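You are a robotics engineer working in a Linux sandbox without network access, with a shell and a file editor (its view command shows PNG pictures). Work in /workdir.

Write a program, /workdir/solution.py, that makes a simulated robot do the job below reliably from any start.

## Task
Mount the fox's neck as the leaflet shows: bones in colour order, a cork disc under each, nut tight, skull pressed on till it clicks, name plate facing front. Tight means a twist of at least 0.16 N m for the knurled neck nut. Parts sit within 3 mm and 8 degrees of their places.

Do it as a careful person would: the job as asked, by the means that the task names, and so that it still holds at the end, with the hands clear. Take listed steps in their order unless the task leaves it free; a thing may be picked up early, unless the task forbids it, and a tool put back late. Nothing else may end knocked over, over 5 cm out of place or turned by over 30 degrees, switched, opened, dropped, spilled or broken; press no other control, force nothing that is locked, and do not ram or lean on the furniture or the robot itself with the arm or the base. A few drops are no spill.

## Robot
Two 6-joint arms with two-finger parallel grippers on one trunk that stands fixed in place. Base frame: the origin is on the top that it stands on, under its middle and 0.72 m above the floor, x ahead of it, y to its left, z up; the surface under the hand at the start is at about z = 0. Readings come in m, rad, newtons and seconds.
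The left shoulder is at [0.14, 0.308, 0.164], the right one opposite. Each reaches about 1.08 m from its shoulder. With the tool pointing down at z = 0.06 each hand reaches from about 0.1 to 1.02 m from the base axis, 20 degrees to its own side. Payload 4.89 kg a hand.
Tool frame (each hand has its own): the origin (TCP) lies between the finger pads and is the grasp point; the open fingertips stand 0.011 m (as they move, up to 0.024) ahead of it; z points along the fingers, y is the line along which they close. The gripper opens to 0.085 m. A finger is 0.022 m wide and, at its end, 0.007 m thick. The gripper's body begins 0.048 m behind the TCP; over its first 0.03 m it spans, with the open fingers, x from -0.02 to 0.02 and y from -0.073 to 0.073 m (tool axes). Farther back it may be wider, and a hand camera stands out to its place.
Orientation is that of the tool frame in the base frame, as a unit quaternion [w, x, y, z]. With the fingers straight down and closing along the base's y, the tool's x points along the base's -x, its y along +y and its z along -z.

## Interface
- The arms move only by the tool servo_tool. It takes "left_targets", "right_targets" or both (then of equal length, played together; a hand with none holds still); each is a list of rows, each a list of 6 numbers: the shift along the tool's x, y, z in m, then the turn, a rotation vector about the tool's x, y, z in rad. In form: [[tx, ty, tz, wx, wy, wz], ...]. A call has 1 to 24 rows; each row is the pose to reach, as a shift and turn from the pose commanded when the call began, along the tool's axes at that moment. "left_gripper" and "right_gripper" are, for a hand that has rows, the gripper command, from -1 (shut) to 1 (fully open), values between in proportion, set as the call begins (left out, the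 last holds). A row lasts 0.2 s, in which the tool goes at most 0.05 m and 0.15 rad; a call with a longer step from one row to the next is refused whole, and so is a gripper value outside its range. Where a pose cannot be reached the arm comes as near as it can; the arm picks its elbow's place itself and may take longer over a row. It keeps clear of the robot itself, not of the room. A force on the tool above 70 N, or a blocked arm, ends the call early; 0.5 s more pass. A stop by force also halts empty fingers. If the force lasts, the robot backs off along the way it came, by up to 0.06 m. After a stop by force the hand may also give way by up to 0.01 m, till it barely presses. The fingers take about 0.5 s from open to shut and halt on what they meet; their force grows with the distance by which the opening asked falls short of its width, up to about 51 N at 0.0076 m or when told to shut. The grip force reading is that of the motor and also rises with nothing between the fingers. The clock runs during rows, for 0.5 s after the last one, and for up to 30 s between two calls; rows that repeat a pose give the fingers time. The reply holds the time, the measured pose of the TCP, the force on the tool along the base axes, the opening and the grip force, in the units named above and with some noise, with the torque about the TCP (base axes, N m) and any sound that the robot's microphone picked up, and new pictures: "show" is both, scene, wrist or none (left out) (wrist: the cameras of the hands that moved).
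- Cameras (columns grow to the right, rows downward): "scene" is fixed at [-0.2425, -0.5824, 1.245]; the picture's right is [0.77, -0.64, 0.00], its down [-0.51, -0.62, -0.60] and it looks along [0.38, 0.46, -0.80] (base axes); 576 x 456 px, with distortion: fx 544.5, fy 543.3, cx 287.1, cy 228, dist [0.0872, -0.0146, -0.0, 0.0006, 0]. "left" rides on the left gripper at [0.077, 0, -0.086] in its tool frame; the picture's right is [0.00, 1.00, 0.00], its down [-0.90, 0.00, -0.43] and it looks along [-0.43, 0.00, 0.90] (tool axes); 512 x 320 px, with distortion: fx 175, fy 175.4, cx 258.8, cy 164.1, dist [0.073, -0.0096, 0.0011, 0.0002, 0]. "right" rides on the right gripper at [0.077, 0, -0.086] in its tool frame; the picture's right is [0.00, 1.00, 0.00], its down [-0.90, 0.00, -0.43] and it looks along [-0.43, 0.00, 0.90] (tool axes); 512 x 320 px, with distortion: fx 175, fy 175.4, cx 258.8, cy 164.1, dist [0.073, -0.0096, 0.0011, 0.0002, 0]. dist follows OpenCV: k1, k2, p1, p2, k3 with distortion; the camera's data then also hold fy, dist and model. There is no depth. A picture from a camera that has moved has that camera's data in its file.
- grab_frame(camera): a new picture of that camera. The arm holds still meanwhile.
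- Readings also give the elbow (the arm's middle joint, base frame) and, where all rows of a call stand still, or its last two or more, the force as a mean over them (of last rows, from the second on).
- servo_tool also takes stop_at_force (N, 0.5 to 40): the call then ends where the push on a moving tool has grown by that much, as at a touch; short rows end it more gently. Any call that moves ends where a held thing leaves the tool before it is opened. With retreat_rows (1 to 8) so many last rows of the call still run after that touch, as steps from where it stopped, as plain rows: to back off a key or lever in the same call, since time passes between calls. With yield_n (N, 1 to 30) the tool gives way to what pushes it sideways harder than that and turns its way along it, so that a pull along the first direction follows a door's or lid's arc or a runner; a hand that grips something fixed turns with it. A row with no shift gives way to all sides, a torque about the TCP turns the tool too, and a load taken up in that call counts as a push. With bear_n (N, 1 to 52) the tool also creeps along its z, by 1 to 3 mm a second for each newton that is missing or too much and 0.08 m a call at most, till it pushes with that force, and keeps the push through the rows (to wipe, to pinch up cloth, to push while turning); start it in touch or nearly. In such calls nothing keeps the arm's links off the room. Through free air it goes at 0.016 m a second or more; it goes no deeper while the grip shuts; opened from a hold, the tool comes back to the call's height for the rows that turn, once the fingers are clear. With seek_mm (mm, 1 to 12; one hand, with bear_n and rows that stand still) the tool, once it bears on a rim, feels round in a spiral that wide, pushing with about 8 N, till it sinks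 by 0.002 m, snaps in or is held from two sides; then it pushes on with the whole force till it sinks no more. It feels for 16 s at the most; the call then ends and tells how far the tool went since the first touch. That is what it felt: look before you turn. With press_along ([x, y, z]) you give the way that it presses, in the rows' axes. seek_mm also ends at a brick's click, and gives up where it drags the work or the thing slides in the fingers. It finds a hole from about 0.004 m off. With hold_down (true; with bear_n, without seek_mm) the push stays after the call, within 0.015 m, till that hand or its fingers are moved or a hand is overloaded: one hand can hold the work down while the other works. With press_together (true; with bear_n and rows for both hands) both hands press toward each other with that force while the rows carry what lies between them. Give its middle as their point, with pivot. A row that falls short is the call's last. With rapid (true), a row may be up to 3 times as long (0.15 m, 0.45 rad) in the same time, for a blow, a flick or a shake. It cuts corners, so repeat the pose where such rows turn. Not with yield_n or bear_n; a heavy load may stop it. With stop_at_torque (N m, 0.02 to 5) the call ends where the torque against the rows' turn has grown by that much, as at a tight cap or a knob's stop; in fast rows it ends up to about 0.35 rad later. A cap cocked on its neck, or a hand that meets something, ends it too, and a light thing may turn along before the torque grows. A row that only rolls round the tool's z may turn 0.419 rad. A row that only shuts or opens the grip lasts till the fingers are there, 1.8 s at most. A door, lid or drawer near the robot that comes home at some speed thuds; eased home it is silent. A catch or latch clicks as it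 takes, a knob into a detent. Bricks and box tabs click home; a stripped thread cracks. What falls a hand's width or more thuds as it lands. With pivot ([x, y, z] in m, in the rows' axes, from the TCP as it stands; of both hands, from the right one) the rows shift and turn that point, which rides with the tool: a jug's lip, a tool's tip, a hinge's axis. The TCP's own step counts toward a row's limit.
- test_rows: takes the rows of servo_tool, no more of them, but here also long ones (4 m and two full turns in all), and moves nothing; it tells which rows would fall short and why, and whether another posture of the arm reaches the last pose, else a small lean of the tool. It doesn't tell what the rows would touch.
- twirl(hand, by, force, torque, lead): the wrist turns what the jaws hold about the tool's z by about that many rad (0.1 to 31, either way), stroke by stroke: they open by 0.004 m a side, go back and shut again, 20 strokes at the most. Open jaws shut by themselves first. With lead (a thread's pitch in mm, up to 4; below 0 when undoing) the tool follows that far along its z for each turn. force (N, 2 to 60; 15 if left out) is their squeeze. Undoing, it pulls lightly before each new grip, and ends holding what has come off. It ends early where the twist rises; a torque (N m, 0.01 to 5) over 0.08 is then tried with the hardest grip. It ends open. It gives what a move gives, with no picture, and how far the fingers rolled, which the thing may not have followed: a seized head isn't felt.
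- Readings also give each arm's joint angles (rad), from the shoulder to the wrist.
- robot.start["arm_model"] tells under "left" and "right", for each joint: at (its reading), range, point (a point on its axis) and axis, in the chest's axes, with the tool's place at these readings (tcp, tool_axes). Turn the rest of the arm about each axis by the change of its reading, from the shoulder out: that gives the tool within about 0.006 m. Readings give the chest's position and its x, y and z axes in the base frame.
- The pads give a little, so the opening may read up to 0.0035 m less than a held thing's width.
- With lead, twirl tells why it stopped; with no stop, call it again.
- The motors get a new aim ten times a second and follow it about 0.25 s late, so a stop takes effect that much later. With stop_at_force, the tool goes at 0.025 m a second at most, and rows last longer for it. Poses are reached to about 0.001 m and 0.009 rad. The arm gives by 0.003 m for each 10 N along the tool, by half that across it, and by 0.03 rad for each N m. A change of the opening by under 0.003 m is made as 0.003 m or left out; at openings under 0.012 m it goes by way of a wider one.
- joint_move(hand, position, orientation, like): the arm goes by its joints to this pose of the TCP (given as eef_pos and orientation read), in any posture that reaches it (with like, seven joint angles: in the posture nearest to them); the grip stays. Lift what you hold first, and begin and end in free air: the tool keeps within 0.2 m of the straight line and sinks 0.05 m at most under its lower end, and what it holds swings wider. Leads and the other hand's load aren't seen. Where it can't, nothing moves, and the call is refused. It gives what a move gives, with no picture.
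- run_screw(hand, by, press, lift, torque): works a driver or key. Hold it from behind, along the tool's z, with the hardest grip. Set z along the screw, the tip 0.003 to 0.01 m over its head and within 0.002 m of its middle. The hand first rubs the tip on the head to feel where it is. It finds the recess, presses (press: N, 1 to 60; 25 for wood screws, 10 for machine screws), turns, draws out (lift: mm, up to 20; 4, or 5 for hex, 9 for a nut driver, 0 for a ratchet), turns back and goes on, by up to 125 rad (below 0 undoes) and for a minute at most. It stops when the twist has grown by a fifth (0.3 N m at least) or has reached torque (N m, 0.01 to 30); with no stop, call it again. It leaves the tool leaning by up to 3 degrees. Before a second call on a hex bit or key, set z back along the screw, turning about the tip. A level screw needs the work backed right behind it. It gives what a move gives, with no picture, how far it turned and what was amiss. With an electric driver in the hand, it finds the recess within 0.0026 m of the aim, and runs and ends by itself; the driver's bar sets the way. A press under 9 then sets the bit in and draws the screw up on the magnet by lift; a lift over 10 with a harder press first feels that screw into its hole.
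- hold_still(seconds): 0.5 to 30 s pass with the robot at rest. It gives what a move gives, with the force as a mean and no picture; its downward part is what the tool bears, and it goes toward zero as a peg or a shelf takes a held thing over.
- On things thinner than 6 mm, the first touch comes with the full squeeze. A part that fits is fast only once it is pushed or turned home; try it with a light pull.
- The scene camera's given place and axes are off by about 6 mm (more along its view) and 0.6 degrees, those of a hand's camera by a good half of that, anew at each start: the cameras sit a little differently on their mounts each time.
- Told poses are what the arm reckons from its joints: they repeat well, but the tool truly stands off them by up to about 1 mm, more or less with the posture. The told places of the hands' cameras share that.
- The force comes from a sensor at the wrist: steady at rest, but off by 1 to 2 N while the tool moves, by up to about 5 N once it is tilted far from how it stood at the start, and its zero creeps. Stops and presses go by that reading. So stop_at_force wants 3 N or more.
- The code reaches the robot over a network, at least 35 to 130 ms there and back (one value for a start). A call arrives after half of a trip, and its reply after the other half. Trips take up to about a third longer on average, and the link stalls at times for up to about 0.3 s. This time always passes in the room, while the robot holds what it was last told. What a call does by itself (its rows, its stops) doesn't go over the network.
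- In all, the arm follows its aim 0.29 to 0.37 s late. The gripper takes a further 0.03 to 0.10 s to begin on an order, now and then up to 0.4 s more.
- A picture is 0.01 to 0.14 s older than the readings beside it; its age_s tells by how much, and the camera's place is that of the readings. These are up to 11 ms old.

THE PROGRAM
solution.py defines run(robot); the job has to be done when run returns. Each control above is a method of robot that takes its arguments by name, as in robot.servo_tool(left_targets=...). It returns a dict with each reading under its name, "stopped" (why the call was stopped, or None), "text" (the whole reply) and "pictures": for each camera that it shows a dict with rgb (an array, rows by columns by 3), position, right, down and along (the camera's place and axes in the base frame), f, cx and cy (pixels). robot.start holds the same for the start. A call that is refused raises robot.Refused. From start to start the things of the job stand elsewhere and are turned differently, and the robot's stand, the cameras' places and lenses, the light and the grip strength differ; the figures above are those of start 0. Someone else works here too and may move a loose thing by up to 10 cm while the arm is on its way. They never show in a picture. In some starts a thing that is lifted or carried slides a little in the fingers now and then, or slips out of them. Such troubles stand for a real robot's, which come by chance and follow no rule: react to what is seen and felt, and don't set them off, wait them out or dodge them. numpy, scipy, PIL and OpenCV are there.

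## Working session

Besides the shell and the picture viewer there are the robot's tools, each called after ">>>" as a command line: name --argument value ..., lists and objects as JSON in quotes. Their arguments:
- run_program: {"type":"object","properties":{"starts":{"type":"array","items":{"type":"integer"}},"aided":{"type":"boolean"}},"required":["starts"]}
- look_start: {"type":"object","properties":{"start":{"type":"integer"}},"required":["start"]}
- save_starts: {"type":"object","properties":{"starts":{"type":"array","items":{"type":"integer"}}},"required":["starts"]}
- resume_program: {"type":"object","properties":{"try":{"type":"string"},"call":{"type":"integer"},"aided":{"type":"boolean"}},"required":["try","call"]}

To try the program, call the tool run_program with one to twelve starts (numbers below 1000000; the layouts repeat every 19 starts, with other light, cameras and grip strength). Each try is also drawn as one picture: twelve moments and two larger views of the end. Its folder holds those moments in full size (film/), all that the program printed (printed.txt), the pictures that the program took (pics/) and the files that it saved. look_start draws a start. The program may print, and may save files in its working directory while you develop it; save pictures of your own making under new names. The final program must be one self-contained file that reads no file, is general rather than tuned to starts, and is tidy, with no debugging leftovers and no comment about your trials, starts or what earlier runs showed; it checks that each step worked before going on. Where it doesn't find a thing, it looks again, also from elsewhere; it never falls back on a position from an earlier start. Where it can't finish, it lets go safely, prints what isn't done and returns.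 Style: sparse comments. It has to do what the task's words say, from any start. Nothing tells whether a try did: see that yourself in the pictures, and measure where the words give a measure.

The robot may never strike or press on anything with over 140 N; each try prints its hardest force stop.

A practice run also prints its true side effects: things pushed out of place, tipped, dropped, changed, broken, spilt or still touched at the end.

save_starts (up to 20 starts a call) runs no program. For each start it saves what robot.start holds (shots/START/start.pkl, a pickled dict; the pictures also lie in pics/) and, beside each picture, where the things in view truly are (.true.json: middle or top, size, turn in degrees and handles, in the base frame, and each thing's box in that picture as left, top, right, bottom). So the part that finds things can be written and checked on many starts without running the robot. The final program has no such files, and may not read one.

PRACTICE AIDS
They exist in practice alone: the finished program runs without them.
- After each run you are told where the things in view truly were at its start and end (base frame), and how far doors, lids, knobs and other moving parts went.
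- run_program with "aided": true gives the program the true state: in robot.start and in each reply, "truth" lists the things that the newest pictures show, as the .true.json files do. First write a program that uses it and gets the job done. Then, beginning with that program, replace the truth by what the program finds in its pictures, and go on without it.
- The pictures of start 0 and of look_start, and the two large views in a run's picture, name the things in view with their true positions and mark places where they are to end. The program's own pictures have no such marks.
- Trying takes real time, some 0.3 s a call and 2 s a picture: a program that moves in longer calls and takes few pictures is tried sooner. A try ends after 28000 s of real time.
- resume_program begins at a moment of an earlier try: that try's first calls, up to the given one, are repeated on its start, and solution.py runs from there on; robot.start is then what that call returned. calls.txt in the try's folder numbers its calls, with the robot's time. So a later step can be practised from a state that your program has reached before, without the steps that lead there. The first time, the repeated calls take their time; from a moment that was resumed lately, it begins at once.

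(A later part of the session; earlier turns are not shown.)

```bash
cd /workdir && cat src/e_linkage.py src/f_arm.py src/g_scene.py
```

```text
# The arms' kinematics and the room they need.

def hand_axes(yaw, tilt):
    """Fingers down, leaning by tilt with the wrist toward yaw; the camera is then on top."""
    return rot((0, 0, yaw)) @ rot((0, tilt, 0)) @ np.diag([-1.0, 1.0, -1.0])


def angle(axis, u, v):
    return np.arctan2(axis @ np.cross(u, v), u @ v - (axis @ u) * (axis @ v))


def beads(a, b, radius, count):
    return np.c_[np.linspace(a, b, count), np.full(count, radius)]


def hand_balls(width):
    """Balls (x, y, z, radius) that cover the gripper and its camera, in the tool's frame."""
    end, y = fingertip(width), width / 2
    half = [beads((x, y + 0.0035, end - 0.0035), (x, y + 0.0035, end - 0.03), 0.0035, 4) for x in (-0.0075, 0, 0.0075)]
    half += [beads((0, y + 0.009, end - 0.014), (0, y + 0.012, end - 0.032), 0.008, 3),
             beads((0, y + 0.018, end - 0.055), (0, 0.04, -0.075), 0.018, 3),
             beads((0, 0.016, -0.068), (-0.036, 0.014, -0.11), 0.02, 3),
             beads((0.085, 0.01, -0.092), (0.085, 0.01, -0.106), 0.011, 2),
             beads((0.064, 0.008, -0.1), (0.04, 0.008, -0.12), 0.018, 2)]
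    half = np.concatenate(half)
    return np.r_[half, half * [1, -1, 1, 1], beads((0, 0, -0.1), (0, 0, -0.19), 0.04, 4)]


HAND_BALLS = len(hand_balls(0.04))


def part_balls(part):
    bounds = [(solid.min(0), solid.max(0)) for solid in part.solids]
    return np.array([[*(low + high) / 2, (high - low).max() / 2] for low, high in bounds])


def carried(T, balls):
    return np.c_[put(T, balls[:, :3]), balls[:, 3]]


def between(balls, others):
    return (norm(balls[:, None, :3] - others[:, :3]) - balls[:, None, 3] - others[:, 3]).min()


class Boxes:
    """Obstacles, as the bounding boxes of posed solids."""

    def __init__(self, shapes):
        frames, halves = [], []
        for T, solids in shapes:
            for solid in solids:
                frames.append(inv(T @ pose((solid.min(0) + solid.max(0)) / 2)))
                halves.append(np.ptp(solid, axis=0) / 2)
        self.frames, self.halves = np.array(frames), np.array(halves)

    def distance(self, balls):
        local = (self.frames[:, :3, :3] @ balls[:, :3].T + self.frames[:, :3, 3:]).transpose(0, 2, 1)
        return (norm(np.maximum(np.abs(local) - self.halves[:, None], 0)) - balls[:, 3]).min()


class Linkage:
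    """A six-joint arm whose second to fourth axes are parallel; it keeps the posture it starts in."""

    def __init__(self, model, chest):
        self.real = norm(np.array(model['axis'])) > 0.5
        self.zero = np.array(model['at'])[self.real]
        self.low, self.high = np.array(model['range'])[self.real].T
        axes = np.array(model['axis'])[self.real] @ chest[:3, :3].T
        self.axes = axes / norm(axes)[:, None]
        self.points = p = put(chest, np.array(model['point'])[self.real])
        self.tool = chest @ pose(model['tcp'], rot(rotvec(np.array(model['tool_axes']).T)))
        self.wrist = p[5] + self.axes[5] * ((p[4] - p[5]) @ self.axes[5])
        upper_end = p[2] + self.axes[1] * ((p[1] - p[2]) @ self.axes[1])
        self.links = [beads(p[0] - 0.12 * UP, p[0], 0.07, 3), beads(p[1], upper_end, 0.06, 8),
                      np.r_[beads(p[2], p[3], 0.045, 9), [[*p[2], 0.07]]],
                      beads(p[3], p[4], 0.056, 3), beads(p[4], self.wrist, 0.056, 3)[1:]]

    def frames(self, q):
        T, frames = np.eye(4), []
        for axis, point, turn in zip(self.axes, self.points, q - self.zero):
            R = rot(axis * turn)
            T = T @ pose(point - R @ point, R)
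            frames.append(T)
        return frames

    def forward(self, q):
        return self.frames(q)[-1] @ self.tool

    def jacobian(self, q, point):
        frames = self.frames(q)
        axes = np.array([T[:3, :3] @ axis for T, axis in zip(frames, self.axes)])
        points = np.array([put(T, p) for T, p in zip(frames, self.points)])
        return np.r_[np.cross(axes, point - points).T, axes.T]

    def inverse(self, T):
        """The joint angles for a tool pose, or None where it is out of reach."""
        a, p, n = self.axes, self.points, self.axes[1]
        D = T @ inv(self.tool)
        out, offset = put(D, self.wrist) - p[0], (self.wrist - p[0]) @ n
        ahead = np.cross(n, a[0]) * np.sign(np.cross(n, a[0]) @ (self.wrist - p[0]))
        span = out @ out - (out @ a[0]) ** 2 - offset ** 2
        if span < 0.1 ** 2:
            return None
        base = angle(a[0], offset * n + np.sqrt(span) * ahead, out)
        D = pose(p[0], rot(-base * a[0])) @ pose(-p[0]) @ D
        last = D[:3, :3] @ a[5]
        fifth = np.cross(n, last) * np.sign(np.cross(n, a[5]) @ a[4])
        if norm(fifth) < 0.3:
            return None
        fifth /= norm(fifth)
        pitch = angle(n, a[4], fifth)
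        goal = put(D, self.wrist) + rot(n * pitch) @ (p[3] - self.wrist)
        upper, fore, whole = (v - n * (v @ n) for v in (p[2] - p[1], p[3] - p[2], goal - p[1]))
        bend = (whole @ whole - upper @ upper - fore @ fore) / (2 * norm(upper) * norm(fore))
        if abs(bend) > 0.97:
            return None
        elbow = np.arccos(bend) * np.sign(angle(n, upper, fore)) - angle(n, upper, fore)
        shoulder = angle(n, upper + rot(n * elbow) @ fore, whole)
        q = self.zero + [base, shoulder, elbow * np.sign(a[2] @ n), (pitch - shoulder - elbow) * np.sign(a[3] @ n),
                         angle(fifth, rot(n * pitch) @ a[5], last), angle(last, fifth, D[:3, :3] @ a[4])]
        middle = (self.low + self.high) / 2
        q = middle + wrap(q - middle)
        return q if (q > self.low + 0.04).all() and (q < self.high - 0.04).all() else None

    def keeps_posture(self, q):
        again = self.inverse(self.forward(q))
        return again is not None and np.abs(again - q).max() < 0.05

    def balls(self, q, hand):
        frames = self.frames(q)
        return [carried(T, link) for T, link in zip(frames, self.links)] + [carried(frames[5] @ self.tool, hand)]

    def room(self, q, hand, boxes, other_arm):
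        """The least distance from the moving parts of the arm to anything else."""
        links = self.balls(q, hand)
        moving, wrist = np.concatenate(links[1:]), np.concatenate(links[3:5])
        lowest = moving[:, 2] - moving[:, 3]
        bulky = (moving[:, 3] > 0.01) & (np.arange(len(moving)) < len(moving) - len(hand) + HAND_BALLS)
        return min(boxes.distance(moving), boxes.distance(links[2]) - 0.03, boxes.distance(wrist) - 0.018,
                   lowest[bulky].min() - BOARD_TOP, lowest.min() + 0.008, between(moving, other_arm) - 0.02,
                   between(links[5], links[2]), between(np.concatenate(links[4:]), np.concatenate(links[:2])) - 0.01)


# Moving one arm.

OPEN = 0.085
JOINT_STEP = np.radians(0.1)
CAMERA = np.array([0.076, 0.0, -0.086])


def camera_at(point, yaw, tilt):
    return pose(point, hand_axes(yaw, tilt)) @ pose(-CAMERA)


class Arm:
    def __init__(self, cell, side):
        self.cell, self.side = cell, side
        chest = pose(cell.reply['chest position'], np.array(cell.reply['chest axes']).T)
        self.linkage = Linkage(cell.reply['arm_model'][side], chest)
        self.aim, self.opening = self.pose, OPEN
        self.mount, self.board_colour = np.zeros(6), np.full(3, 0.4)
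        self.part = self.in_hand = self.plinth = None

    def reading(self, name):
        return np.array(self.cell.reply[f'{self.side}_{name}'], float)

    @property
    def pose(self):
        q = self.reading('orientation')
        return pose(self.reading('eef_pos'), Rotation.from_quat(np.roll(q, -1)).as_matrix())

    @property
    def joints(self):
        return self.reading('joint angles')[self.linkage.real]

    @property
    def force(self):
        return self.reading('contact_force')

    @property
    def part_pose(self):
        return self.pose @ self.in_hand

    def corrected(self, view):
        return view.correct(nudged(np.eye(4), self.mount), self.board_colour, self.cell.scene)

    def look(self):
        picture = self.cell.robot.grab_frame(camera=self.side)['pictures'][self.side]
        keep_view(self, picture)  #dbg
        return self.corrected(View(picture, self.pose, float(self.reading('gripper_width'))))

    def send(self, poses, opening=None, **options):
        """One call of servo_tool. Returns why it was stopped, if it was."""
        steps = [inv(self.aim) @ T for T in poses]
        options[self.side + '_targets'] = [np.r_[T[:3, 3], rotvec(T[:3, :3])].tolist() for T in steps]
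        if opening is not None:
            self.opening = float(np.clip(opening, 0, OPEN))
            options[self.side + '_gripper'] = 2 * self.opening / OPEN - 1
        reply = self.cell.reply = self.cell.robot.servo_tool(**options)
        self.cell.clicked |= 'snap' in reply['text']
        if "on the row's line" in reply['text']:
            way = poses[-1][:3, 3] - self.aim[:3, 3]
            self.aim = blend(self.aim, poses[-1], (self.pose - self.aim)[:3, 3] @ way / max(way @ way, 1e-9))
        else:
            self.aim = self.pose if reply['stopped'] or 'bear_n' in options else poses[-1]
        trace(self, poses, options)  #dbg
        if self.part and not self.has_part():
            part, self.part = self.part, None
            self.cell.scene.note_slip(part, self.part_pose)
            raise Trouble('it slipped out of the fingers')
        return reply['stopped']

    def has_part(self):
        return 'left the tool' not in self.cell.reply['text'] and self.reading('gripper_width') > self.opening + 0.0015

    def follow(self, poses, opening=None, step=0.04, **options):
        """Goes through poses by straight lines; returns why it was stopped, if it was."""
        rows = []
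        for A, B in zip([self.aim] + poses, poses):
            distance, turn = gap(A, B)
            count = int(max(distance / step, turn / 0.125)) + 1
            rows += [blend(A, B, (i + 1) / count) for i in range(count)]
        rows.append(rows[-1])
        while rows:
            far = [gap(self.aim, T)[1] > 1.8 for T in rows[:24]] + [True]
            count = max(far.index(True), 1)
            stopped = self.send(rows[:count], opening, **options)
            if stopped:
                return stopped
            rows, opening = rows[count:], None
        return None

    def move(self, *poses, opening=None, step=0.04):
        """A move through free air."""
        stopped = self.follow(list(poses), opening, step)
        distance, turn = gap(self.pose, poses[-1])
        if stopped or distance > 0.012 or turn > 0.06:
            self.aim = self.pose
            raise Trouble(f'the {self.side} arm did not get where it should')
        self.aim = blend(self.aim, self.pose, 0.35)
        if distance > 0.002 or turn > 0.012:
            self.aim = self.pose
            self.follow([poses[-1]])

    def feel(self, shift, force, step=0.005):
        """A slow straight move that ends at a touch; returns whether it touched."""
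        return bool(self.follow([moved(self.aim, shift)], step=max(step, norm(shift) / 22), stop_at_force=force))

    def seek(self, force, radius):
        """Bears down with the held part and feels round for the place where it sinks."""
        self.send([self.aim] * 3, bear_n=force, seek_mm=radius / MM)

    def grip(self, opening):
        self.send([self.aim] * 3, opening)

    def settle(self, part_pose):
        """Brings the held part to a pose more exactly, by whole steps of the joints' encoders."""
        choices = np.array(list(itertools.product((0, 1, -1, 2, -2), repeat=6)))
        weights = 1 / np.array([0.00015, 0.00015, 0.001, 0.005, 0.005, 0.008])
        for _ in range(3):
            now = self.part_pose
            error = np.r_[part_pose[:3, 3] - now[:3, 3], rotvec(part_pose[:3, :3] @ now[:3, :3].T)]
            note('settle', error * 1e3)  #dbg
            if norm(error[:2]) < 0.0003 and np.abs(error * weights)[2:].max() < 2:
                break
            J = self.linkage.jacobian(self.joints, now[:3, 3]) * JOINT_STEP
            steps = choices + np.round(np.linalg.solve(J, error))
            best = steps[np.argmin(norm((steps @ J.T - error) * weights) ** 2 + 0.3 * np.count_nonzero(steps, 1))]
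            q = self.joints
            change = inv(self.linkage.forward(q)) @ self.linkage.forward(q + best * JOINT_STEP)
            self.follow([self.aim @ change])

    def balls(self, opening=None):
        balls = hand_balls(self.opening if opening is None else opening)
        return np.r_[balls, carried(self.in_hand, part_balls(self.part))] if self.part else balls

    def measurer(self, without=None):
        """A function that tells how much room the arm has at some joint angles."""
        other = next(arm for arm in self.cell.arms if arm is not self)
        other_balls = np.concatenate(other.linkage.balls(other.joints, other.balls()))
        boxes = self.cell.scene.obstacles(without)
        return lambda q, balls: -1 if q is None else self.linkage.room(q, balls, boxes, other_balls)

    def route(self, goal, opening=None):
        """Poses that lead to a goal as directly as the things around allow, or None."""
        room, balls = self.measurer(), self.balls(max(self.opening, opening or 0))
        first, last = self.joints, self.linkage.inverse(goal)
        if room(last, balls) < 0.001:
            return None
        at_ends = min(room(first, balls), room(last, balls)) - 0.002
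        plain = itertools.product([np.zeros(6)], (0.02, 0.007), (0, 0.15, 0.22, 0.3, 0.36, 0.44))
        bowed = itertools.product(np.random.default_rng(0).normal(0, 0.35, (25, 6)), [0.007], (0.15, 0.34))
        for bow, margin, height in itertools.chain(plain, bowed):
            up, down = ([moved(T, UP * rise) for rise in np.linspace(0, max(height - T[2, 3], 0), 6)]
                        for T in (self.aim, goal))
            lines = [self.linkage.inverse(T) for T in up[1:] + down[::-1]]
            if any(q is None for q in lines):
                continue
            shares = np.linspace(0, 1, int((np.abs(lines[5] - lines[4]) + 3 * np.abs(bow)).max() / 0.04) + 2)[:, None]
            sweep = lines[4] + shares * (lines[5] - lines[4]) + np.sin(np.pi * shares) * bow
            if (all(room(q, balls) >= min(margin, at_ends) for q in itertools.chain(sweep[::-1], lines))
                    and all(self.linkage.keeps_posture(q) for q in sweep)):
                return [up[-1], *self.strides(sweep), down[-1], goal]
        return None

    def try_travel(self, goal, opening=None):
        route = self.route(goal, opening)
        if route:
            self.move(*route, opening=opening)
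        return bool(route)

    def travel(self, goal, opening=None):
        if not self.try_travel(goal, opening):
            raise Trouble(f'the {self.side} arm finds no free way')

    def strides(self, sweep):
        """Tool poses along a sweep of the joints, each about one row from the last."""
        poses = [self.linkage.forward(q) for q in sweep]
        costs = [max(d / 0.039, t / 0.12) for d, t in (gap(A, B) for A, B in zip(poses, poses[1:]))]
        ends = np.r_[0, np.cumsum(costs)]
        at = np.linspace(0, ends[-1], int(ends[-1] * 1.05) + 2)[1:-1]
        return [self.linkage.forward(q) for q in np.array([np.interp(at, ends, angles) for angles in sweep.T]).T]


# What is where.

SURE = 0.55
TRUNK = [(np.eye(4), [block(0.09, 0.05, 0, 0.14, (-0.02, 0))]),
         (pose((0, 0, 0.11), rot((0, -0.23, 0))), [block(0.035, 0.035, 0, 1.0)])]
SEARCHED = BOARD_HALF + 0.1
UNSEEN_THINGS = block(0.3, 0.6, 0, 0.24, (0.45, 0))
# The leaflet leans back from the board's far edge.
LEAFLET = pose((BOARD_HALF[0] + 0.01, 0, -BOARD_TOP), rot((0, 0.62, 0))), block(0.05, 0.6, 0, 0.335, (0.05, 0))
STEPS = [COLLAR, PLATE] + [part for neck_bone in BONES for part in (DISC, neck_bone)] + [NUT, SKULL]


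class Thing:
    """A part at a pose; until it is known, it has to be looked at from all sides."""

    def __init__(self, part, T, known=True):
        self.part, self.T, self.known = part, T, known

    @property
    def upright(self):
        return lean_of(self.T) < (0.2 if self.part is SKULL else 0.05)


class Scene:
    def __init__(self):
        self.board = self.plinth = None
        self.loose, self.stands, self.mounted = [], [], []

    def seat(self, part):
        """Where the next part belongs, in the plinth's frame."""
        if part is PLATE:
            return flat(*SLOT_FLOOR, np.pi / 2)
        if part is SKULL:
            return flat(*ROD_FOOT[:2], ROD_LENGTH - SOCKET_DEPTH, np.pi / 2)
        return flat(*ROD_FOOT[:2], sum(t.part.height for t in self.mounted if t.part is not PLATE), -np.pi / 2)

    def mount(self, part):
        self.mounted.append(Thing(part, self.seat(part)))

    def from_rod(self, T):
        return norm((T[:3, 3] - put(self.plinth, ROD_FOOT))[:2])

    def note_slip(self, part, T):
        """A part that slipped right over its place may have fallen into it."""
        if norm((T - self.plinth @ self.seat(part))[:2, 3]) < 0.015:
            self.mount(part)

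    def shapes(self, without=None):
        """The things that stand on the board and the plinth, other than the stands."""
        shapes = [(t.T, t.part.solids) for t in self.loose if t is not without]
        shapes += [(self.plinth @ t.T, t.part.solids) for t in self.mounted]
        return shapes + [(self.plinth, [block(0.0035, 0.0035, 0, ROD_LENGTH, ROD_FOOT[:2])])]

    def obstacles(self, without=None):
        if self.plinth is None:
            return Boxes(TRUNK + [(np.eye(4), [UNSEEN_THINGS])])
        # The plinth is taken a little low, so that the fingers may work on its top.
        furniture = [(moved(self.plinth, -UP * 0.003), PLINTH.solids), (self.board @ LEAFLET[0], [LEAFLET[1]])]
        return Boxes(TRUNK + furniture + [(t.T, STANDS[t.part][1]) for t in self.stands] + self.shapes(without))

    def stand_under(self, part, T):
        reach = 0.04 if part is SKULL else 0.008
        return next((t for t in self.stands if t.part is part and lean_of(T) < 0.2
                     and norm((t.T - T)[:2, 3]) < reach and abs(t.T[2, 3] - T[2, 3]) < 0.003), None)

    def floor(self, points):
        return np.select([covers(self.plinth, PLINTH_HALF, points), covers(self.board, BOARD_HALF, points)],
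                         [BOARD_TOP + PLINTH_HEIGHT, BOARD_TOP])

    def missing(self, part):
        return STEPS.count(part) - sum(t.part is part for t in self.loose + self.mounted)

    def taken(self, part, T):
        """Whether another thing is known to be where a part was sighted."""
        return (Boxes(self.shapes()[:-1] + TRUNK).distance(np.array([[*put(T, part.core.mean(0)), 0]])) < 0.001
                or any(t.part is part and norm((t.T - T)[:2, 3]) < 0.018 for t in self.loose))

    def add(self, part, T, known):
        if self.missing(part) and not self.taken(part, T):
            note('found', part.name, T[:3, 3] * 1e3, 'yaw %.0f lean %.0f' % (np.degrees(yaw_of(T)), np.degrees(lean_of(T))), known)  #dbg
            self.loose.append(Thing(part, T, known))
            return True
        return False

    def find_stands(self, views):
        """Finds the things that wait on stands, and so the stands."""
        for part in (SKULL, PLATE, DISC):
            if any(t.part is part for t in self.stands + self.loose + self.mounted):
                continue
            places = grid(self.board, BOARD_HALF, BOARD_TOP + STANDS[part][0])
            found = locate(views, PLATE_TOP if part is PLATE else part, places, 30 if part is DISC else 16)
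            if part is PLATE:
                found = best_first((score + max(match(view, HOLDER, T) for view in views) - 0.15,
                                    T @ flat(0, 0, 0, np.pi * (T[:3, 0] @ self.plinth[:3, 1] < 0))) for score, T in found)
            note('stand', part.name, [round(float(f[0]), 2) for f in found[:10]])  #dbg
            for score, T in found:
                if score > SURE and self.add(part, T, True):
                    self.stands.append(Thing(part, T))

    def sightings(self, views, part, rests, region, half):
        """Poses in a region at which a part is seen to rest on something, with their scores, best first."""
        found, count = [], 3 if max(half) < 0.1 else 6 if part.period else 24
        for z in (BOARD_TOP + PLINTH_HEIGHT, BOARD_TOP, 0):
            places = grid(region, half, z)
            allowed = np.abs(self.floor(places) - z) < MM
            for rest in rests if allowed.any() else []:
                found += [(score, T @ rest) for score, T in locate(views, part.lying(rest), places, count, allowed)]
        if part in STANDS:
            places = grid(region, half, BOARD_TOP + STANDS[part][0])
            found += [(score + 0.05, T) for score, T in locate(views, PLATE_TOP if part is PLATE else part, places, count)
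                      if self.stand_under(part, T)]
        if part in BONES:
            places = grid(self.plinth @ pose(ROD_FOOT), (0.03, 0.03), self.plinth[2, 3] + SQUARE_LENGTH)
            found += [(score, T) for score, T in locate(views, part, places, 1) if self.from_rod(T) < 0.005]
        return best_first(f for f in found if not self.taken(part, f[1]))

    def recheck(self, views, reach=np.inf):
        """Measures the loose things near the cameras anew, and notes those that have changed."""
        for thing in [t for t in self.loose if not (t.part is PLATE and t.upright)]:
            fits = [slide([v], thing.part, thing.T, (5, 3, 2, 1.5)) for v in views
                    if norm((v.T - thing.T)[:2, 3]) < reach and in_sight(v, thing.part, thing.T) > 0.85]
            if not fits:
                continue
            T, score = max(fits, key=lambda f: f[1])
            if score < 0.5: note('doubt', thing.part.name, thing.T[:3, 3] * 1e3, '%.2f' % score)  #dbg
            if score < 0.2:
                self.loose.remove(thing)
            elif score < (SURE - 0.05 if thing.upright else 0.3):
                thing.known = False
            else:
                thing.T = T

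    def find_missing(self, views, known=False):
        """Adds the missing parts that the views clearly show."""
        for part in dict.fromkeys(STEPS):
            if self.missing(part) and part is not PLATE:
                for score, T in self.sightings(views, part, part.rests[:1], self.board, SEARCHED):
                    if score > SURE + 0.05:
                        self.add(part, T, known)

    def leads(self, views, part):
        """Poses at which a part may be lying any way up, the likeliest first."""
        stands = Boxes([(t.T, STANDS[t.part][1]) for t in self.stands] + [(self.plinth, [SLOT_FRAME])])
        found = self.sightings(views, part, part.rests[:2], self.board, SEARCHED)
        found = best_first((score - 0.15 * (stands.distance(np.array([[*put(T, part.core.mean(0)), 0]])) < 0.004), T)
                           for score, T in found if score > 0.25)
        note('leads', [(round(float(s), 2), T[:3, 3] * 1e3) for s, T in found[:5]])  #dbg
        return [T for _, T in found]

    def identify(self, views, part, likely):
        """The pose of a part that lies any way up near a likely pose, or None if it is not there."""
        region = flat(*put(likely, part.core.mean(0)))
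        guesses = [T for _, T in self.sightings(views, part, part.rests, region, (0.05, 0.05))[:8]]
        shapes = [PLATE_TOP if part is PLATE and self.stand_under(part, T) else part for T in guesses]
        fits = [slide(views, shape, T, (5, 3, 2, 1.5))[::-1] for shape, T in zip(shapes, guesses)]
        if not any(score > 0.75 for score, _ in fits):
            askew = [refine(views, part, T, [0.006] * 3 + [0.3] * 3, (9, 7, 5, 4, 3, 2, 1.5)) for T in guesses]
            fits += [(score - 0.06, T) for T, score in askew
                     if put(T, part.points)[:, 2].min() > self.floor(put(T, part.points)).min() - 0.003]
        note('identify', part.name, [(round(float(s), 2), int(np.degrees(lean_of(T)))) for s, T in fits])  #dbg
        score, T = best_first(fits + [(0, None)])[0]
        if score < 0.42:
            return None
        return plate_way_round(views, T, likely) if part is PLATE else T
```

```bash
cd /workdir && cat src/h_job.py
```

```text
# The job.

TILT = 0.87  # The lean at which the hand and its camera pass beside the rod.
HOVER = 0.06
# Camera places (x, y, z, tilt) from which an arm looks the table over; y is toward its own side.
LOOKOUTS = [(0.39, 0.25, 0.39, 0.3), (0.39, 0.08, 0.44, 0.3), (0.24, 0.12, 0.42, 0.15), (0.47, 0.36, 0.42, 0.5)]


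def grasp_on(part, turn, tilt, lowest=-np.inf):
    """The tool's pose in a part's frame. With no turn, the wrist is toward the part's -x."""
    R = hand_axes(np.pi + turn, tilt)
    finger_end = np.array([-0.011 if tilt else 0, 0, fingertip(part.width)])
    return pose(np.r_[part.grip[:2], max(part.low, lowest)] - R @ finger_end, R)


def opening_for(part):
    return part.width + (0.026 if part in (PLATE, SKULL) else 0.01)


class Job:
    def __init__(self, robot):
        self.robot, self.reply = robot, robot.start
        self.scene = Scene()
        self.arms = self.left, self.right = Arm(self, 'left'), Arm(self, 'right')

    def rod_yaw(self, arm):
        """The hand's yaw for work at the rod, in the plinth's frame."""
        return 1.0 if arm is self.left else np.pi / 2

    def park(self, arm):
        x, y, yaw = (0.27, 0.49, 0.0) if arm is self.left else (0.35, -0.36, 1.2)
        goal = pose((x, y, 0.3), hand_axes(yaw, TILT))
        if gap(arm.pose, goal)[0] > 0.02:
            arm.travel(goal)

    def survey(self, arm, lookouts):
        views = []
        for x, y, z, tilt in lookouts:
            arm.travel(camera_at((x, y if arm is self.left else -y, z), 0, tilt), OPEN)
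            views.append(arm.look())
        return views

    def prepare(self):
        """Finds the board, the plinth and the parts, and calibrates both cameras."""
        for arm in self.arms:
            arm.move(moved(arm.aim, UP * max(0.33 - arm.aim[2, 3], 0)), opening=OPEN)
        views = {self.left: [], self.right: []}
        for lookouts in (LOOKOUTS[1::-1], LOOKOUTS[2:]):
            views[self.right] += self.survey(self.right, lookouts)
            views[self.left] += self.survey(self.left, lookouts)
            if self.find_furniture(views):
                break
            self.park(self.left)
        else:
            raise Trouble('the board and the plinth were not found')
        every = views[self.left] + views[self.right]
        self.scene.find_stands(every)
        self.scene.update(every)
        for arm in (self.right, self.left):
            self.park(self.left if arm is self.right else self.right)
            self.sight_rod(arm, views[arm])

    def find_furniture(self, views):
        every = views[self.left] + views[self.right]
        board = self.scene.board = find_board(every)
        if board is None:
            return False
        for arm in self.arms:
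            arm.board_colour = board_colour(views[arm], board)
            arm.mount = calibrate(views[arm], [], rough_mount(views[arm]), None)[0]
            for view in views[arm]:
                arm.corrected(view)
        found = locate(every, PLINTH, BOARD_TOP + PLINTH_HEIGHT, board, BOARD_HALF, 3)
        note('board', board[:3, 3] * 1e3, 'plinth', [(round(float(s), 2), T[:2, 3] * 1e3) for s, T in found])  #dbg
        if found and found[0][0] > SURE - 0.1:
            self.scene.plinth = slot_in_front(every, found[0][1])
        return self.scene.plinth is not None

    def sight_rod(self, arm, far_views):
        """Measures the rod from close by, in the posture in which the arm works at it."""
        rod = self.scene.plinth @ flat(*ROD_FOOT, self.rod_yaw(arm))
        views = []
        for place in [(0.085, 0.035, 0.277), (0.085, -0.07, 0.277), (0.06, -0.01, 0.31)]:
            arm.travel(rod @ camera_at(place, 0, TILT), OPEN)
            views.append(arm.look())
        arm.mount, arm.plinth, share = calibrate(far_views, views, arm.mount, self.scene.plinth)
        note('calibrated', arm.side, arm.mount * 1e3, put(arm.plinth, ROD_FOOT) * 1e3, '%.2f' % share)  #dbg
        if share < 0.4:
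            raise Trouble('the rod could not be measured')
        self.scene.plinth = arm.plinth

    def whereabouts(self, part):
        """A loose part of this kind; if none is known, it is looked for from several places."""
        for lookouts in (None, LOOKOUTS[:2], LOOKOUTS[2:]):
            for arm in self.arms[::-1] if part in BONES + [NUT] else self.arms:
                if lookouts:
                    self.park(self.left if arm is self.right else self.right)
                    views = self.survey(arm, lookouts)
                    self.scene.find_stands(views)
                    self.scene.update(views)
                things = [t for t in self.scene.loose if t.part is part]
                if things:
                    return max(things, key=lambda t: t.T[2, 3] * 100 + t.T[0, 3] + 0.3 * t.T[1, 3])
        raise Trouble(f'the {part.name} was not found')

    def grasp_pose(self, thing, turn, tilt):
        on_stand = self.scene.stand_under(thing.part, thing.T)
        return thing.T @ grasp_on(thing.part, turn, tilt, -np.inf if on_stand else 0.6 * MM)

    def choose_grasp(self, arm, thing, turns, tilts):
        """The first of the roomiest grasps, as turn and tilt, or None if there is none."""
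        room, best = arm.measurer(thing), (0.0015, None)
        narrow, wide = hand_balls(opening_for(thing.part)), hand_balls(OPEN)
        for tilt, turn in itertools.product(tilts, turns):
            grasp = self.grasp_pose(thing, turn, tilt)
            least = min(room(arm.linkage.inverse(moved(grasp, UP * rise)), balls) - need for rise, balls, need
                        in [(0, narrow, 0), (0.015, narrow, 0), (0.035, narrow, 0), (HOVER, wide, 0.01)])
            if min(least, 0.007) > best[0] + 0.001:
                best = min(least, 0.007), (turn, tilt)
        return best[1]

    def turns_for(self, arm, thing, either_way=False):
        if thing.part.period:
            return [0, np.pi] if either_way else [0]
        liked = 0.6 if arm is self.left else 0.0
        return [liked + np.radians(d) - np.pi - yaw_of(thing.T) for d in sorted(range(-165, 181, 15), key=abs)]

    def take(self, arm, thing, turn, tilt):
        """Looks at a thing from above and picks it up; returns False if it is not as was thought."""
        part, expected = thing.part, thing.T
        self.park(self.left if arm is self.right else self.right)
        hover = moved(self.grasp_pose(thing, turn, tilt), UP * HOVER)
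        arm.travel(hover, OPEN)
        view = arm.look()
        self.scene.update([view], 0.15)
        if thing not in self.scene.loose or gap(thing.T, expected)[0] > 0.012:
            return False
        if part in (SKULL, PLATE):
            self.second_look(arm, thing, view)
        note('take', part.name, thing.T[:3, 3] * 1e3, np.degrees(rotvec(thing.T[:3, :3])), 'turn %.2f tilt %.2f' % (turn, tilt))  #dbg
        if self.choose_grasp(arm, thing, [turn], [tilt]) is None:
            return False
        grasp = self.grasp_pose(thing, turn, tilt)
        arm.move(moved(grasp, UP * 0.05), moved(grasp, UP * 0.035), opening=opening_for(part))
        arm.feel(-UP * 0.027, 4)
        arm.feel(UP * (grasp[2, 3] - arm.aim[2, 3]), 4, 0.002)
        if arm.pose[2, 3] > grasp[2, 3] + 0.003:
            self.withdraw(arm)
            raise Trouble(f'the fingers met something on the way to the {part.name}')
        arm.grip(part.width - (0.006 if tilt else 0.01))
        if not arm.has_part() or abs(arm.reading('gripper_width') - part.width + MM) > 0.004:
            arm.grip(opening_for(part))
            self.withdraw(arm)
            raise Trouble(f'the {part.name} did not sit in the fingers as it should')
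        self.scene.loose.remove(thing)
        arm.part, arm.in_hand = part, inv(arm.pose) @ thing.T
        arm.in_hand[1, 3] -= put(arm.in_hand, part.grip)[1]
        if not part.period:
            arm.in_hand = arm.in_hand @ flat(0, 0, 0, turn)
        arm.move(moved(arm.aim, UP * 0.015), moved(arm.aim, UP * HOVER), step=0.01)
        return True

    def second_look(self, arm, thing, view):
        """Measures a tall thing from two sides."""
        room, views = arm.measurer(), [view]
        places = [moved(arm.aim, arm.aim[:3, 1] * side + UP * 0.01) for side in (0.05, -0.05, 0.03, -0.03)]
        for place in places:
            if room(arm.linkage.inverse(place), arm.balls()) > 0.01:
                arm.travel(place)
                views.append(arm.look())
                break
        if thing.part is SKULL:
            thing.T, score = refine(views, SKULL, thing.T, [0.003, 0.003, 0.002, 0.1, 0.1, 0.1], (6, 4, 3, 2, 1.5))
        else:
            shape = HOLDER if self.scene.stand_under(PLATE, thing.T) else WHOLE_PLATE
            thing.T, score = refine(views, shape, thing.T, [0.003, 0.003, 0, 0, 0, 0.03], (4, 3, 2, 1.5))
            self.slot, share = sight_slot(views, arm.plinth)
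            note('slot', put(self.slot, SLOT_FLOOR) * 1e3, np.degrees(yaw_of(self.slot)), '%.2f' % share)  #dbg
        note('second look %.2f' % score)  #dbg

    def withdraw(self, arm):
        """Backs the open fingers away from what is between them."""
        arm.move(arm.aim @ pose((0, 0, -0.02)), arm.aim @ pose((0, 0, -0.06)), step=0.02)

    def pick(self, arm, part, tilt):
        """Gets a part into the hand, held as it must be for mounting."""
        for _ in range(6):
            thing = self.whereabouts(part)
            self.park(self.left if arm is self.right else self.right)
            grasp = self.choose_grasp(arm, thing, self.turns_for(arm, thing), [tilt])
            if grasp is None:
                self.lay_ready(thing, arm, tilt)
            elif self.take(arm, thing, *grasp):
                return
        raise Trouble(f'the {part.name} could not be picked up')

    def lay_ready(self, thing, user, user_tilt):
        """Moves a thing to a free place where the arm that mounts it can take hold of it."""
        for arm in self.arms if thing.T[1, 3] > 0 else self.arms[::-1]:
            grasp = self.choose_grasp(arm, thing, self.turns_for(arm, thing, True), [0, 0.45, TILT])
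            if grasp:
                if self.take(arm, thing, *grasp):
                    self.put_down(arm, user, user_tilt)
                return
        raise Trouble(f'the {thing.part.name} lies where no hand gets at it')

    def put_down(self, arm, user, user_tilt):
        """Lays the held part on a free place of the board, turned as it will be mounted."""
        part, room = arm.part, arm.measurer()
        places = grid(self.scene.board, BOARD_HALF - 0.05, 0.02, BOARD_TOP).reshape(-1, 3)
        boxes, wanted = self.scene.obstacles(), yaw_of(self.scene.plinth @ self.scene.seat(part))
        for place in sorted(places, key=lambda p: norm(p - arm.part_pose[:3, 3])):
            thing = Thing(part, flat(*place, wanted if part.period else yaw_of(arm.part_pose)))
            goal = thing.T @ inv(arm.in_hand)
            if (boxes.distance(carried(thing.T, part_balls(part))) > 0.025
                    and min(room(arm.linkage.inverse(moved(goal, UP * rise)), hand_balls(opening_for(part)))
                            for rise in (0.003, HOVER)) > 0.006
                    and self.choose_grasp(user, thing, self.turns_for(user, thing), [user_tilt])):
                break
        else:
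            raise Trouble(f'there is no free place for the {part.name}')
        note('put down', part.name, place * 1e3)  #dbg
        arm.travel(moved(goal, UP * HOVER))
        arm.move(moved(goal, UP * 0.03))
        if not arm.feel(-UP * 0.022, 4):
            arm.feel(-UP * 0.014, 3.5, 0.0015)
        self.scene.loose.append(Thing(part, flat(*arm.part_pose[:2, 3], BOARD_TOP, yaw_of(arm.part_pose))))
        self.release(arm)

    def release(self, arm):
        part, arm.part = arm.part, None
        arm.grip(opening_for(part))
        self.withdraw(arm)

    def present(self, arm, target, rise):
        """Carries the held part over a pose on the plinth, and checks its hold and the plinth there."""
        arm.travel(moved(arm.plinth @ target, UP * rise) @ inv(arm.in_hand))
        view = arm.look()
        shape = WHOLE_PLATE if arm.part is PLATE else arm.part
        spread = [0.003, 0.0007, 0.002, 0.02, 0.05, 0.04 * bool(shape.period)]
        if shape is NUT:
            spread = [0.002, 0.0007, 0, 0, 0, 0]
        T, score = refine([view], shape, arm.part_pose, spread, (6, 4, 2.5, 1.5, 1.5))
        D = inv(arm.part_pose) @ T  #dbg
        note('in hand', shape.name, (put(D, shape.grip) - shape.grip) * 1e3, np.degrees(rotvec(D[:3, :3])), '%.2f' % score)  #dbg
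        if score < 0.3 and arm.part not in (PLATE, DISC):
            raise Trouble(f'the {shape.name} has shifted in the fingers')
        if score >= 0.3:
            arm.in_hand = inv(arm.pose) @ T
        return view

    def find_hole(self, arm, target):
        """Lowers the held part until the rod's tip is in its hole; returns its pose there."""
        probes = [(0, 0)] + [r * np.array([np.cos(a), np.sin(a)]) for r, count in ((0.0015, 6), (0.003, 12))
                             for a in np.arange(count) * 2 * np.pi / count]
        for offset in probes:
            over = moved(target, [*offset, 0.004])
            arm.move(moved(arm.aim, UP * max(over[2, 3] - arm.part_pose[2, 3], 0)), over @ inv(arm.in_hand), step=0.01)
            arm.settle(over)
            unloaded = arm.force
            if not arm.feel(-UP * 0.012, 3.5, 0.0012) or arm.part_pose[2, 3] < target[2, 3] - 0.004:
                return unloaded
        raise Trouble(f'the {arm.part.name} did not go onto the rod')

    def slide_down(self, arm, height, unloaded):
        """Guides the held part down the rod to a height, giving way to the rod's side push."""
        stalls = 0
        while arm.part_pose[2, 3] > height + 0.0012:
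            left = arm.part_pose[2, 3] - height
            on_taper = arm.part_pose[2, 3] > arm.plinth[2, 3] + SQUARE_LENGTH - 0.006
            way, step = (min(left - 0.006, 0.03 if on_taper else 0.06), 0.002 if on_taper else 0.005)
            if way < 0.004:
                way, step = left, 0.0015
            if arm.feel(-UP * way, 4.5 + 1.5 * stalls, step):
                if arm.part_pose[2, 3] < height + 0.004:
                    return
                stalls += 1
                if stalls > 8:
                    raise Trouble(f'the {arm.part.name} sticks on the rod')
            push = (arm.force - unloaded) * [1, 1, 0]
            if norm(push) > 1.2:
                arm.aim, before = moved(arm.aim, push / norm(push) * min(0.0002 * norm(push), 0.001)), arm.aim
                goal, arm.aim = arm.aim, before
                arm.follow([goal])

    def thread(self, arm, part):
        """Mounts the collar, a disc or a bone."""
        self.pick(arm, part, TILT)
        seat = self.scene.seat(part)
        tip = flat(*ROD_FOOT[:2], ROD_LENGTH, self.rod_yaw(arm) - np.pi)
        self.present(arm, tip, 0.03)
        unloaded = self.find_hole(arm, arm.plinth @ tip)
        self.slide_down(arm, (arm.plinth @ seat)[2, 3] + (0.0045 if part is DISC else -0.0005), unloaded)
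        note('seated', part.name, (arm.part_pose - arm.plinth @ seat)[:3, 3] * 1e3)  #dbg
        self.scene.mounted.append(Thing(part, seat))
        self.release(arm)

    def set_plate(self, arm):
        self.pick(arm, PLATE, 0)
        seat = self.scene.seat(PLATE)
        held = arm.in_hand
        self.present(arm, moved(seat, (-0.03, 0, 0)), 0.031)
        if gap(held, arm.in_hand)[0] < 0.002:
            arm.in_hand = held
        over = moved(self.slot @ seat, UP * 0.013)
        arm.move(moved(over, UP * 0.015) @ inv(arm.in_hand), over @ inv(arm.in_hand), step=0.01)
        arm.settle(over)
        for radius in (0.002, 0.004, None):
            arm.feel(UP * (over[2, 3] - 0.016 - arm.part_pose[2, 3]), 4, 0.0015)
            if arm.part_pose[2, 3] < over[2, 3] - 0.0105:
                break
            if radius is None:
                raise Trouble('the name plate did not go into its slot')
            arm.seek(8, radius)
        note('seated plate', (arm.part_pose - arm.plinth @ seat)[:3, 3] * 1e3)  #dbg
        self.scene.mounted.append(Thing(PLATE, seat))
        self.release(arm)

    def screw_nut(self, arm):
        self.pick(arm, NUT, 0)
        seat, tip = self.scene.seat(NUT), flat(*ROD_FOOT[:2], ROD_LENGTH, np.pi)
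        self.present(arm, tip, 0.03)
        over = moved(arm.plinth @ tip, UP * 0.004)
        arm.move(over @ inv(arm.in_hand), step=0.01)
        arm.settle(over)
        for radius in (0.002, 0.004, None):
            arm.feel(-UP * 0.025, 4, 0.0015)
            if arm.part_pose[2, 3] < over[2, 3] - 0.012:
                break
            if radius is None:
                raise Trouble('the nut did not go onto the rod')
            arm.seek(8, radius)
        arm.part = None
        working = moved(arm.aim, UP * ((arm.plinth @ seat)[2, 3] + 0.006 + fingertip(NUT.width) - arm.aim[2, 3]))
        for _ in range(5):
            arm.grip(NUT.width + 0.01)
            arm.move(working)
            self.reply = self.robot.twirl(hand=arm.side, by=4 * np.pi, force=15, torque=0.22, lead=1.0)
            arm.aim = arm.pose
            note('twirl', arm.pose[:3, 3] * 1e3, 'yaw %.2f' % yaw_of(arm.pose), self.reply['text'].split('\n')[-3:], self.reply['stopped'], [k for k in self.reply if 'left' not in k and 'right' not in k])  #dbg
            if self.reply['stopped']:
                break
        arm.grip(0.016); y0 = yaw_of(arm.pose); note('torque', arm.reading('wrist_torque') * 1e3)  #dbg
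        arm.send([arm.aim @ flat(0, 0, 0, 0.004 * (i + 1)) for i in range(20)], stop_at_torque=0.18); note('torque', arm.reading('wrist_torque') * 1e3, 'turned %.3f' % wrap(y0 - yaw_of(arm.pose)))  #dbg
        arm.send([arm.aim] * 3); note('torque', arm.reading('wrist_torque') * 1e3, 'turned %.3f' % wrap(y0 - yaw_of(arm.pose)))  #dbg
        self.scene.mounted.append(Thing(NUT, seat))
        arm.grip(opening_for(NUT))
        self.withdraw(arm)
        self.park(arm); side_look(self)  #dbg

    def press_skull(self, arm):
        self.pick(arm, SKULL, 0)
        seat, tip = self.scene.seat(SKULL), flat(*ROD_FOOT[:2], ROD_LENGTH, np.pi / 2)
        self.present(arm, tip, 0.035)
        over = moved(arm.plinth @ tip, UP * 0.006)
        arm.move(over @ inv(arm.in_hand), step=0.01)
        arm.settle(over)
        for radius in (0.003, 0.005, None):
            arm.feel(-UP * 0.02, 4, 0.0015)
            if arm.part_pose[2, 3] < over[2, 3] - 0.011:
                break
            if radius is None:
                raise Trouble('the skull did not go onto the rod')
            arm.seek(8, radius)
        for _ in range(8):
            arm.follow([moved(arm.aim, -UP * 0.003)])
            if 'snap' in self.reply['text'] or arm.force[2] > 50:
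                break
        self.scene.mounted.append(Thing(SKULL, seat))
        self.release(arm)
        side_look(self)  #dbg

    def mount(self, part):
        if part is PLATE:
            self.set_plate(self.left)
        elif part is NUT:
            self.screw_nut(self.right)
        elif part is SKULL:
            self.press_skull(self.left)
        else:
            self.thread(self.right if part in BONES else self.left, part)

    def recover(self):
        for arm in self.arms:
            if arm.part:
                arm.move(moved(arm.aim, UP * 0.03))
                self.put_down(arm, arm, TILT if arm.part in BONES + [COLLAR, DISC] else 0)

    def run(self):
        self.prepare()
        for number, part in enumerate(STEPS):
            for attempt in range(4):
                try:
                    note('STEP', number, part.name); keep_state(self, number)  #dbg
                    self.mount(part)
                    break
                except Trouble as trouble:
                    print(f'{part.name}: {trouble}')
                    note('TROUBLE', trouble)  #dbg
                    self.recover()
            else:
                print('Not done:', ', '.join(p.name for p in STEPS[number:]))
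                break
        for arm in self.arms:
            self.park(arm)


def run(robot):
    Job(robot).run()
```

```bash
cd /workdir && cat mock.py t3.py dev.py dev3.py lg.sh sub.py; ls runs; ls shots | head -30
```

```text
"""Kinematic dry run of the job (no vision, no contacts)."""
import dev,sys,pickle,time,types
from dev import *
from layouts import layout
DEF={'purple':(367,-401),'blue':(291,-308),'teal':(443,-305),'green':(215,-303),'yellow':(367,-302),'orange':(215,-389),'red':(215,-206),'pink':(291,-386)}
def world(s):
    L={t['name']:t for t in layout(s)}; out=[]
    def at(part,name,c,yaw,z):
        t=L.get(name); 
        if t: c=np.array(t['centre'][:2])*1e3; yaw=t['yaw']
        mid=(part.points.min(0)+part.points.max(0))/2*[1,0,0]
        return Thing(part,flat(c[0]*MM,c[1]*MM,z,np.radians(yaw))@pose(-mid))
    for b in BONES: n=b.name.split()[0]; out.append(at(b,n+' neck bone',DEF[n],-90,.009))
    out.append(at(COLLAR,'wooden collar',(400,350),0,.009)); out.append(at(NUT,'',(440,0),0,.009))
    out.append(at(SKULL,'',(430,187),-90,.012)); out.append(at(PLATE,'',(192,110),90,.014))
    for x,y in [(220,275),(220,335),(220,395),(280,275),(280,335),(280,395),(340,275),(340,335)]: out.append(at(DISC,'',(x,y),0,.018))
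    return out
class Robot:
    def __init__(s,n):
        s.start=pickle.load(open(f'shots/{n}/start.pkl','rb')); s.state={k:v for k,v in s.start.items() if k!='pictures'}; s.state.update(text='',stopped=None,right_wrist_torque=[0,0,0]); s.calls=0
    def servo_tool(s,**o):
        arm=next(a for a in s.job.arms if a.side+'_targets' in o); rows=np.array(o[arm.side+'_targets']); prev=np.eye(4); s.calls+=1
        assert len(rows)<=24
        for r in rows:
            T=pose(r[:3],rot(r[3:])); d,t=gap(prev,T); prev=T
            assert d<=.05 and t<=.15,(d,t)
            s.state['time_s']+=max(.2,d/.025 if 'stop_at_force' in o else 0)
            q=arm.linkage.inverse(arm.aim@T)
            if q is None: print('   UNREACHABLE',arm.side,(arm.aim@T)[:3,3]); continue
            old=np.array(s.state[arm.side+'_joint angles'])[arm.linkage.real]
            if np.abs(q-old).max()>.45: print('   JUMP',arm.side,q-old)
            full=np.zeros(7); full[arm.linkage.real]=q; s.state[arm.side+'_joint angles']=full
        T=arm.aim@T; s.state['time_s']+=.6
        s.state[arm.side+'_eef_pos']=T[:3,3]; s.state[arm.side+'_orientation']=np.roll(Rotation.from_matrix(T[:3,:3]).as_quat(),1)
        w=arm.opening
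        if getattr(s,'near',None) is not None and w<s.near: w=s.near-.001
        s.state[arm.side+'_gripper_width']=w
        return dict(s.state)
    def twirl(s,**o): return dict(s.state,stopped='the twist rose',text='stopped: twist')
class Dry(Job):
    def find_furniture(self,views):
        self.scene.board=flat(.33,0,.009); self.scene.plinth=flat(.29,.11,.033); self.scene.loose=world(self.n)
        self.scene.stands=[Thing(t.part,t.T) for t in self.scene.loose if t.part in STANDS]; return True
    def take(self,arm,thing,*a):
        self.robot.near=thing.part.width; return Job.take(self,arm,thing,*a)
def dry(n,verbose=False):
    dev.note=(lambda *a:print('  ',*a)) if verbose else (lambda *a:print('  ',*a) if a[0] in('TROUBLE','put down') else 0)
    dev.keep_state=lambda *a:0; dev.trace=dev.trace if verbose else lambda *a:0
    Arm.look=lambda a:None; Scene.update=Scene.find_stands=lambda *a,**k:None
    dev.refine=lambda v,p,T,*a:(T,1.0); dev.calibrate=lambda v,c,m,p:(m,p,1.0); dev.sight_slot=lambda v,p:(p,1.0)
    R=Robot(n); J=R.job=Dry(R); J.n=n; t0=time.time()
    try: J.run()
    finally: print(n,'time %.0f calls %d cpu %.0f'%(R.state['time_s'],R.calls,time.time()-t0),'mounted',len(J.scene.mounted))
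    return J
if __name__=='__main__':
    for n in sys.argv[1:]:
        if n!='v': dry(int(n),'v' in sys.argv)
from mock import *
def why(arm,goal,balls=None,without=None):
    L=arm.linkage; q=L.inverse(goal)
    if q is None: print('unreachable'); return
    other=next(a for a in arm.cell.arms if a is not arm); ob=np.concatenate(other.linkage.balls(other.joints,other.balls()))
    boxes=arm.cell.scene.obstacles(without); links=L.balls(q,arm.balls() if balls is None else balls)
    b=links[5]; d=[boxes.distance(b[i:i+1]) for i in range(len(b))]; i=np.argmin(d)
    print('  at',goal[:3,3]*1e3,'yaw %.2f'%wrap(yaw_of(goal)+np.pi),'boxes',[int(boxes.distance(l)*1e3) for l in links[1:]],'other %.0f'%(1e3*between(np.concatenate(links[1:]),ob)),'hand-fore %.0f'%(1e3*between(links[5],links[2])),'wrist-upper %.0f'%(1e3*between(np.concatenate(links[4:]),np.concatenate(links[:2]))), 'low',[round((l[:,2]-l[:,3]).min()*1e3) for l in links[2:]],'ball',b[i]*1e3)
old=Arm.travel
def travel(self,goal,opening=None):
    try: return old(self,goal,opening)
    except Trouble as e:
        print(e); [why(self,moved(self.aim,UP*z)) for z in (0,.05,.1,.15,.2)]; why(self,goal); raise SystemExit
Arm.travel=travel
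if __name__=='__main__':
  for n in sys.argv[1:]:
    try:
        if n!='v': dry(int(n),'v' in sys.argv)
    except SystemExit: pass
import glob,pickle,os
def source(): return ''.join(open(f).read() for f in sorted(glob.glob('/workdir/src/*.py')))
exec(compile(source(),'src','exec'))
np.set_printoptions(precision=2,suppress=True,linewidth=200)
RUNS={s:f'/workdir/runs/012_start{s}' for s in (0,2,4,6,7,9,14)}; RUNS[8]='/workdir/runs/011_start8'
def load(s,name):
    f=(RUNS[s] if s in RUNS else s)+'/'+name+'.pkl'
    return pickle.load(open(f,'rb')) if os.path.exists(f) else None
def u8(im): return np.clip(im*255,0,255).astype(np.uint8)
def tile(name,ims,cols):
    ims=[np.dstack([i]*3) if i.ndim==2 else i for i in ims]
    ims=[u8(i) if i.dtype!=np.uint8 else i for i in ims]
    h=max(i.shape[0] for i in ims); w=max(i.shape[1] for i in ims)
    ims=[np.pad(i,((0,h-i.shape[0]),(0,w-i.shape[1]),(0,0))) for i in ims]
    while len(ims)%cols: ims.append(np.zeros_like(ims[0]))
    cv2.imwrite('/workdir/v/'+name+'.png',np.vstack([np.hstack(ims[i:i+cols]) for i in range(0,len(ims),cols)])[:,:,::-1])
def zoom(img,centre,half,sc,pts=(),label='',gain=1):
    hx,hy=(half,half) if np.isscalar(half) else half
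    M=np.array([[sc,0,(hx-centre[0])*sc],[0,sc,(hy-centre[1])*sc]],float)
    im=u8(cv2.warpAffine(img,M,(int(2*hx*sc),int(2*hy*sc)),flags=cv2.INTER_CUBIC)*gain)
    if im.ndim==2: im=np.dstack([im]*3)
    im=np.ascontiguousarray(im)
    for k,p in enumerate(pts):
        for q in np.array(p).reshape(-1,2)@M[:,:2].T+M[:,2]:
            if abs(q).max()<1e4: cv2.circle(im,(int(q[0]*16),int(q[1]*16)),12,[(0,255,255),(255,255,0),(255,0,255),(255,255,255)][k%4],-1,cv2.LINE_AA,4)
    cv2.putText(im,label,(3,12),0,0.42,(255,255,0),1)
    return im
from dev import *
def rv(run,n):
    d=pickle.load(open(f'/workdir/runs/{run}/v{n:03d}.pkl','rb')); h=d['hand']; l=d['last']
    T=pose(l[h+'_eef_pos'],Rotation.from_quat(np.roll(l[h+'_orientation'],-1)).as_matrix())
    v=View(d['pic'],T,l[h+'_gripper_width']).correct(nudged(np.eye(4),d['mount']),d['colour']); v.d=d; return v
def draw(v,part,T,half=60,sc=4,label='',gain=1.3,more=()):
    pts=[v.project(put(U,outline(v,U,p.solids)[0])) for p,U in [(part,T),*more]]
    return zoom(v.rgb,v.project(put(T,part.points.mean(0))),half,sc,pts,label,gain)
def state(run,n=0):
    d=pickle.load(open(f'/workdir/runs/{run}/state{n:02d}.pkl','rb')); s=Scene(); s.board,s.plinth=d['board'],d['plinth']; s.d=d
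    P={p.name:p for p in STEPS}
    for k in ('loose','stands','mounted'): setattr(s,k,[Thing(P[a],T) for a,T in d[k]])
    return s
def rvs(run,n,s,tint=True):
    v=rv(run,n); a=s.d['arms'][v.d['hand']=='right']
    return v.correct(nudged(np.eye(4),a['mount']),a['board_colour'],s if tint else None)
#!/bin/bash
# lg.sh run from to
sed -e 's/ (\(left\|right\) hand): the force on the tool changed by as much as was asked; the commanded pose now lies on the row.s line, as far along as the tool got//' -e 's/hardest press of base, trunk or arm so far: [0-9]* N//' -e 's/stops so far: [0-9]*//' runs/$1/log.txt | awk -v a="STEP $2 " -v b="STEP $3 " 'index($0,a)==1{f=1} index($0,b)==1{f=0} f' | cut -c1-${4:-260}
def sub(p,a,b):
    p='/workdir/src/'+p if not p.startswith('/') else p
    s=open(p).read(); assert s.count(a)==1,(p,a,s.count(a)); open(p,'w').write(s.replace(a,b))
002_start0
003_start0
004_start0
005_start0
006_start0
007_start8
008_start8
009_start0
010_start0
011_start8
012_start0
012_start14
012_start2
012_start4
012_start6
012_start7
012_start9
013_start1
014_start1
015_start1
015_start2
016_start10
016_start11
016_start13
016_start14
016_start15
016_start3
016_start4
016_start5
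016_start6
016_start7
016_start8
016_start9
0
1
10
11
12
13
14
15
16
17
18
2
3
4
5
6
7
8
9
```

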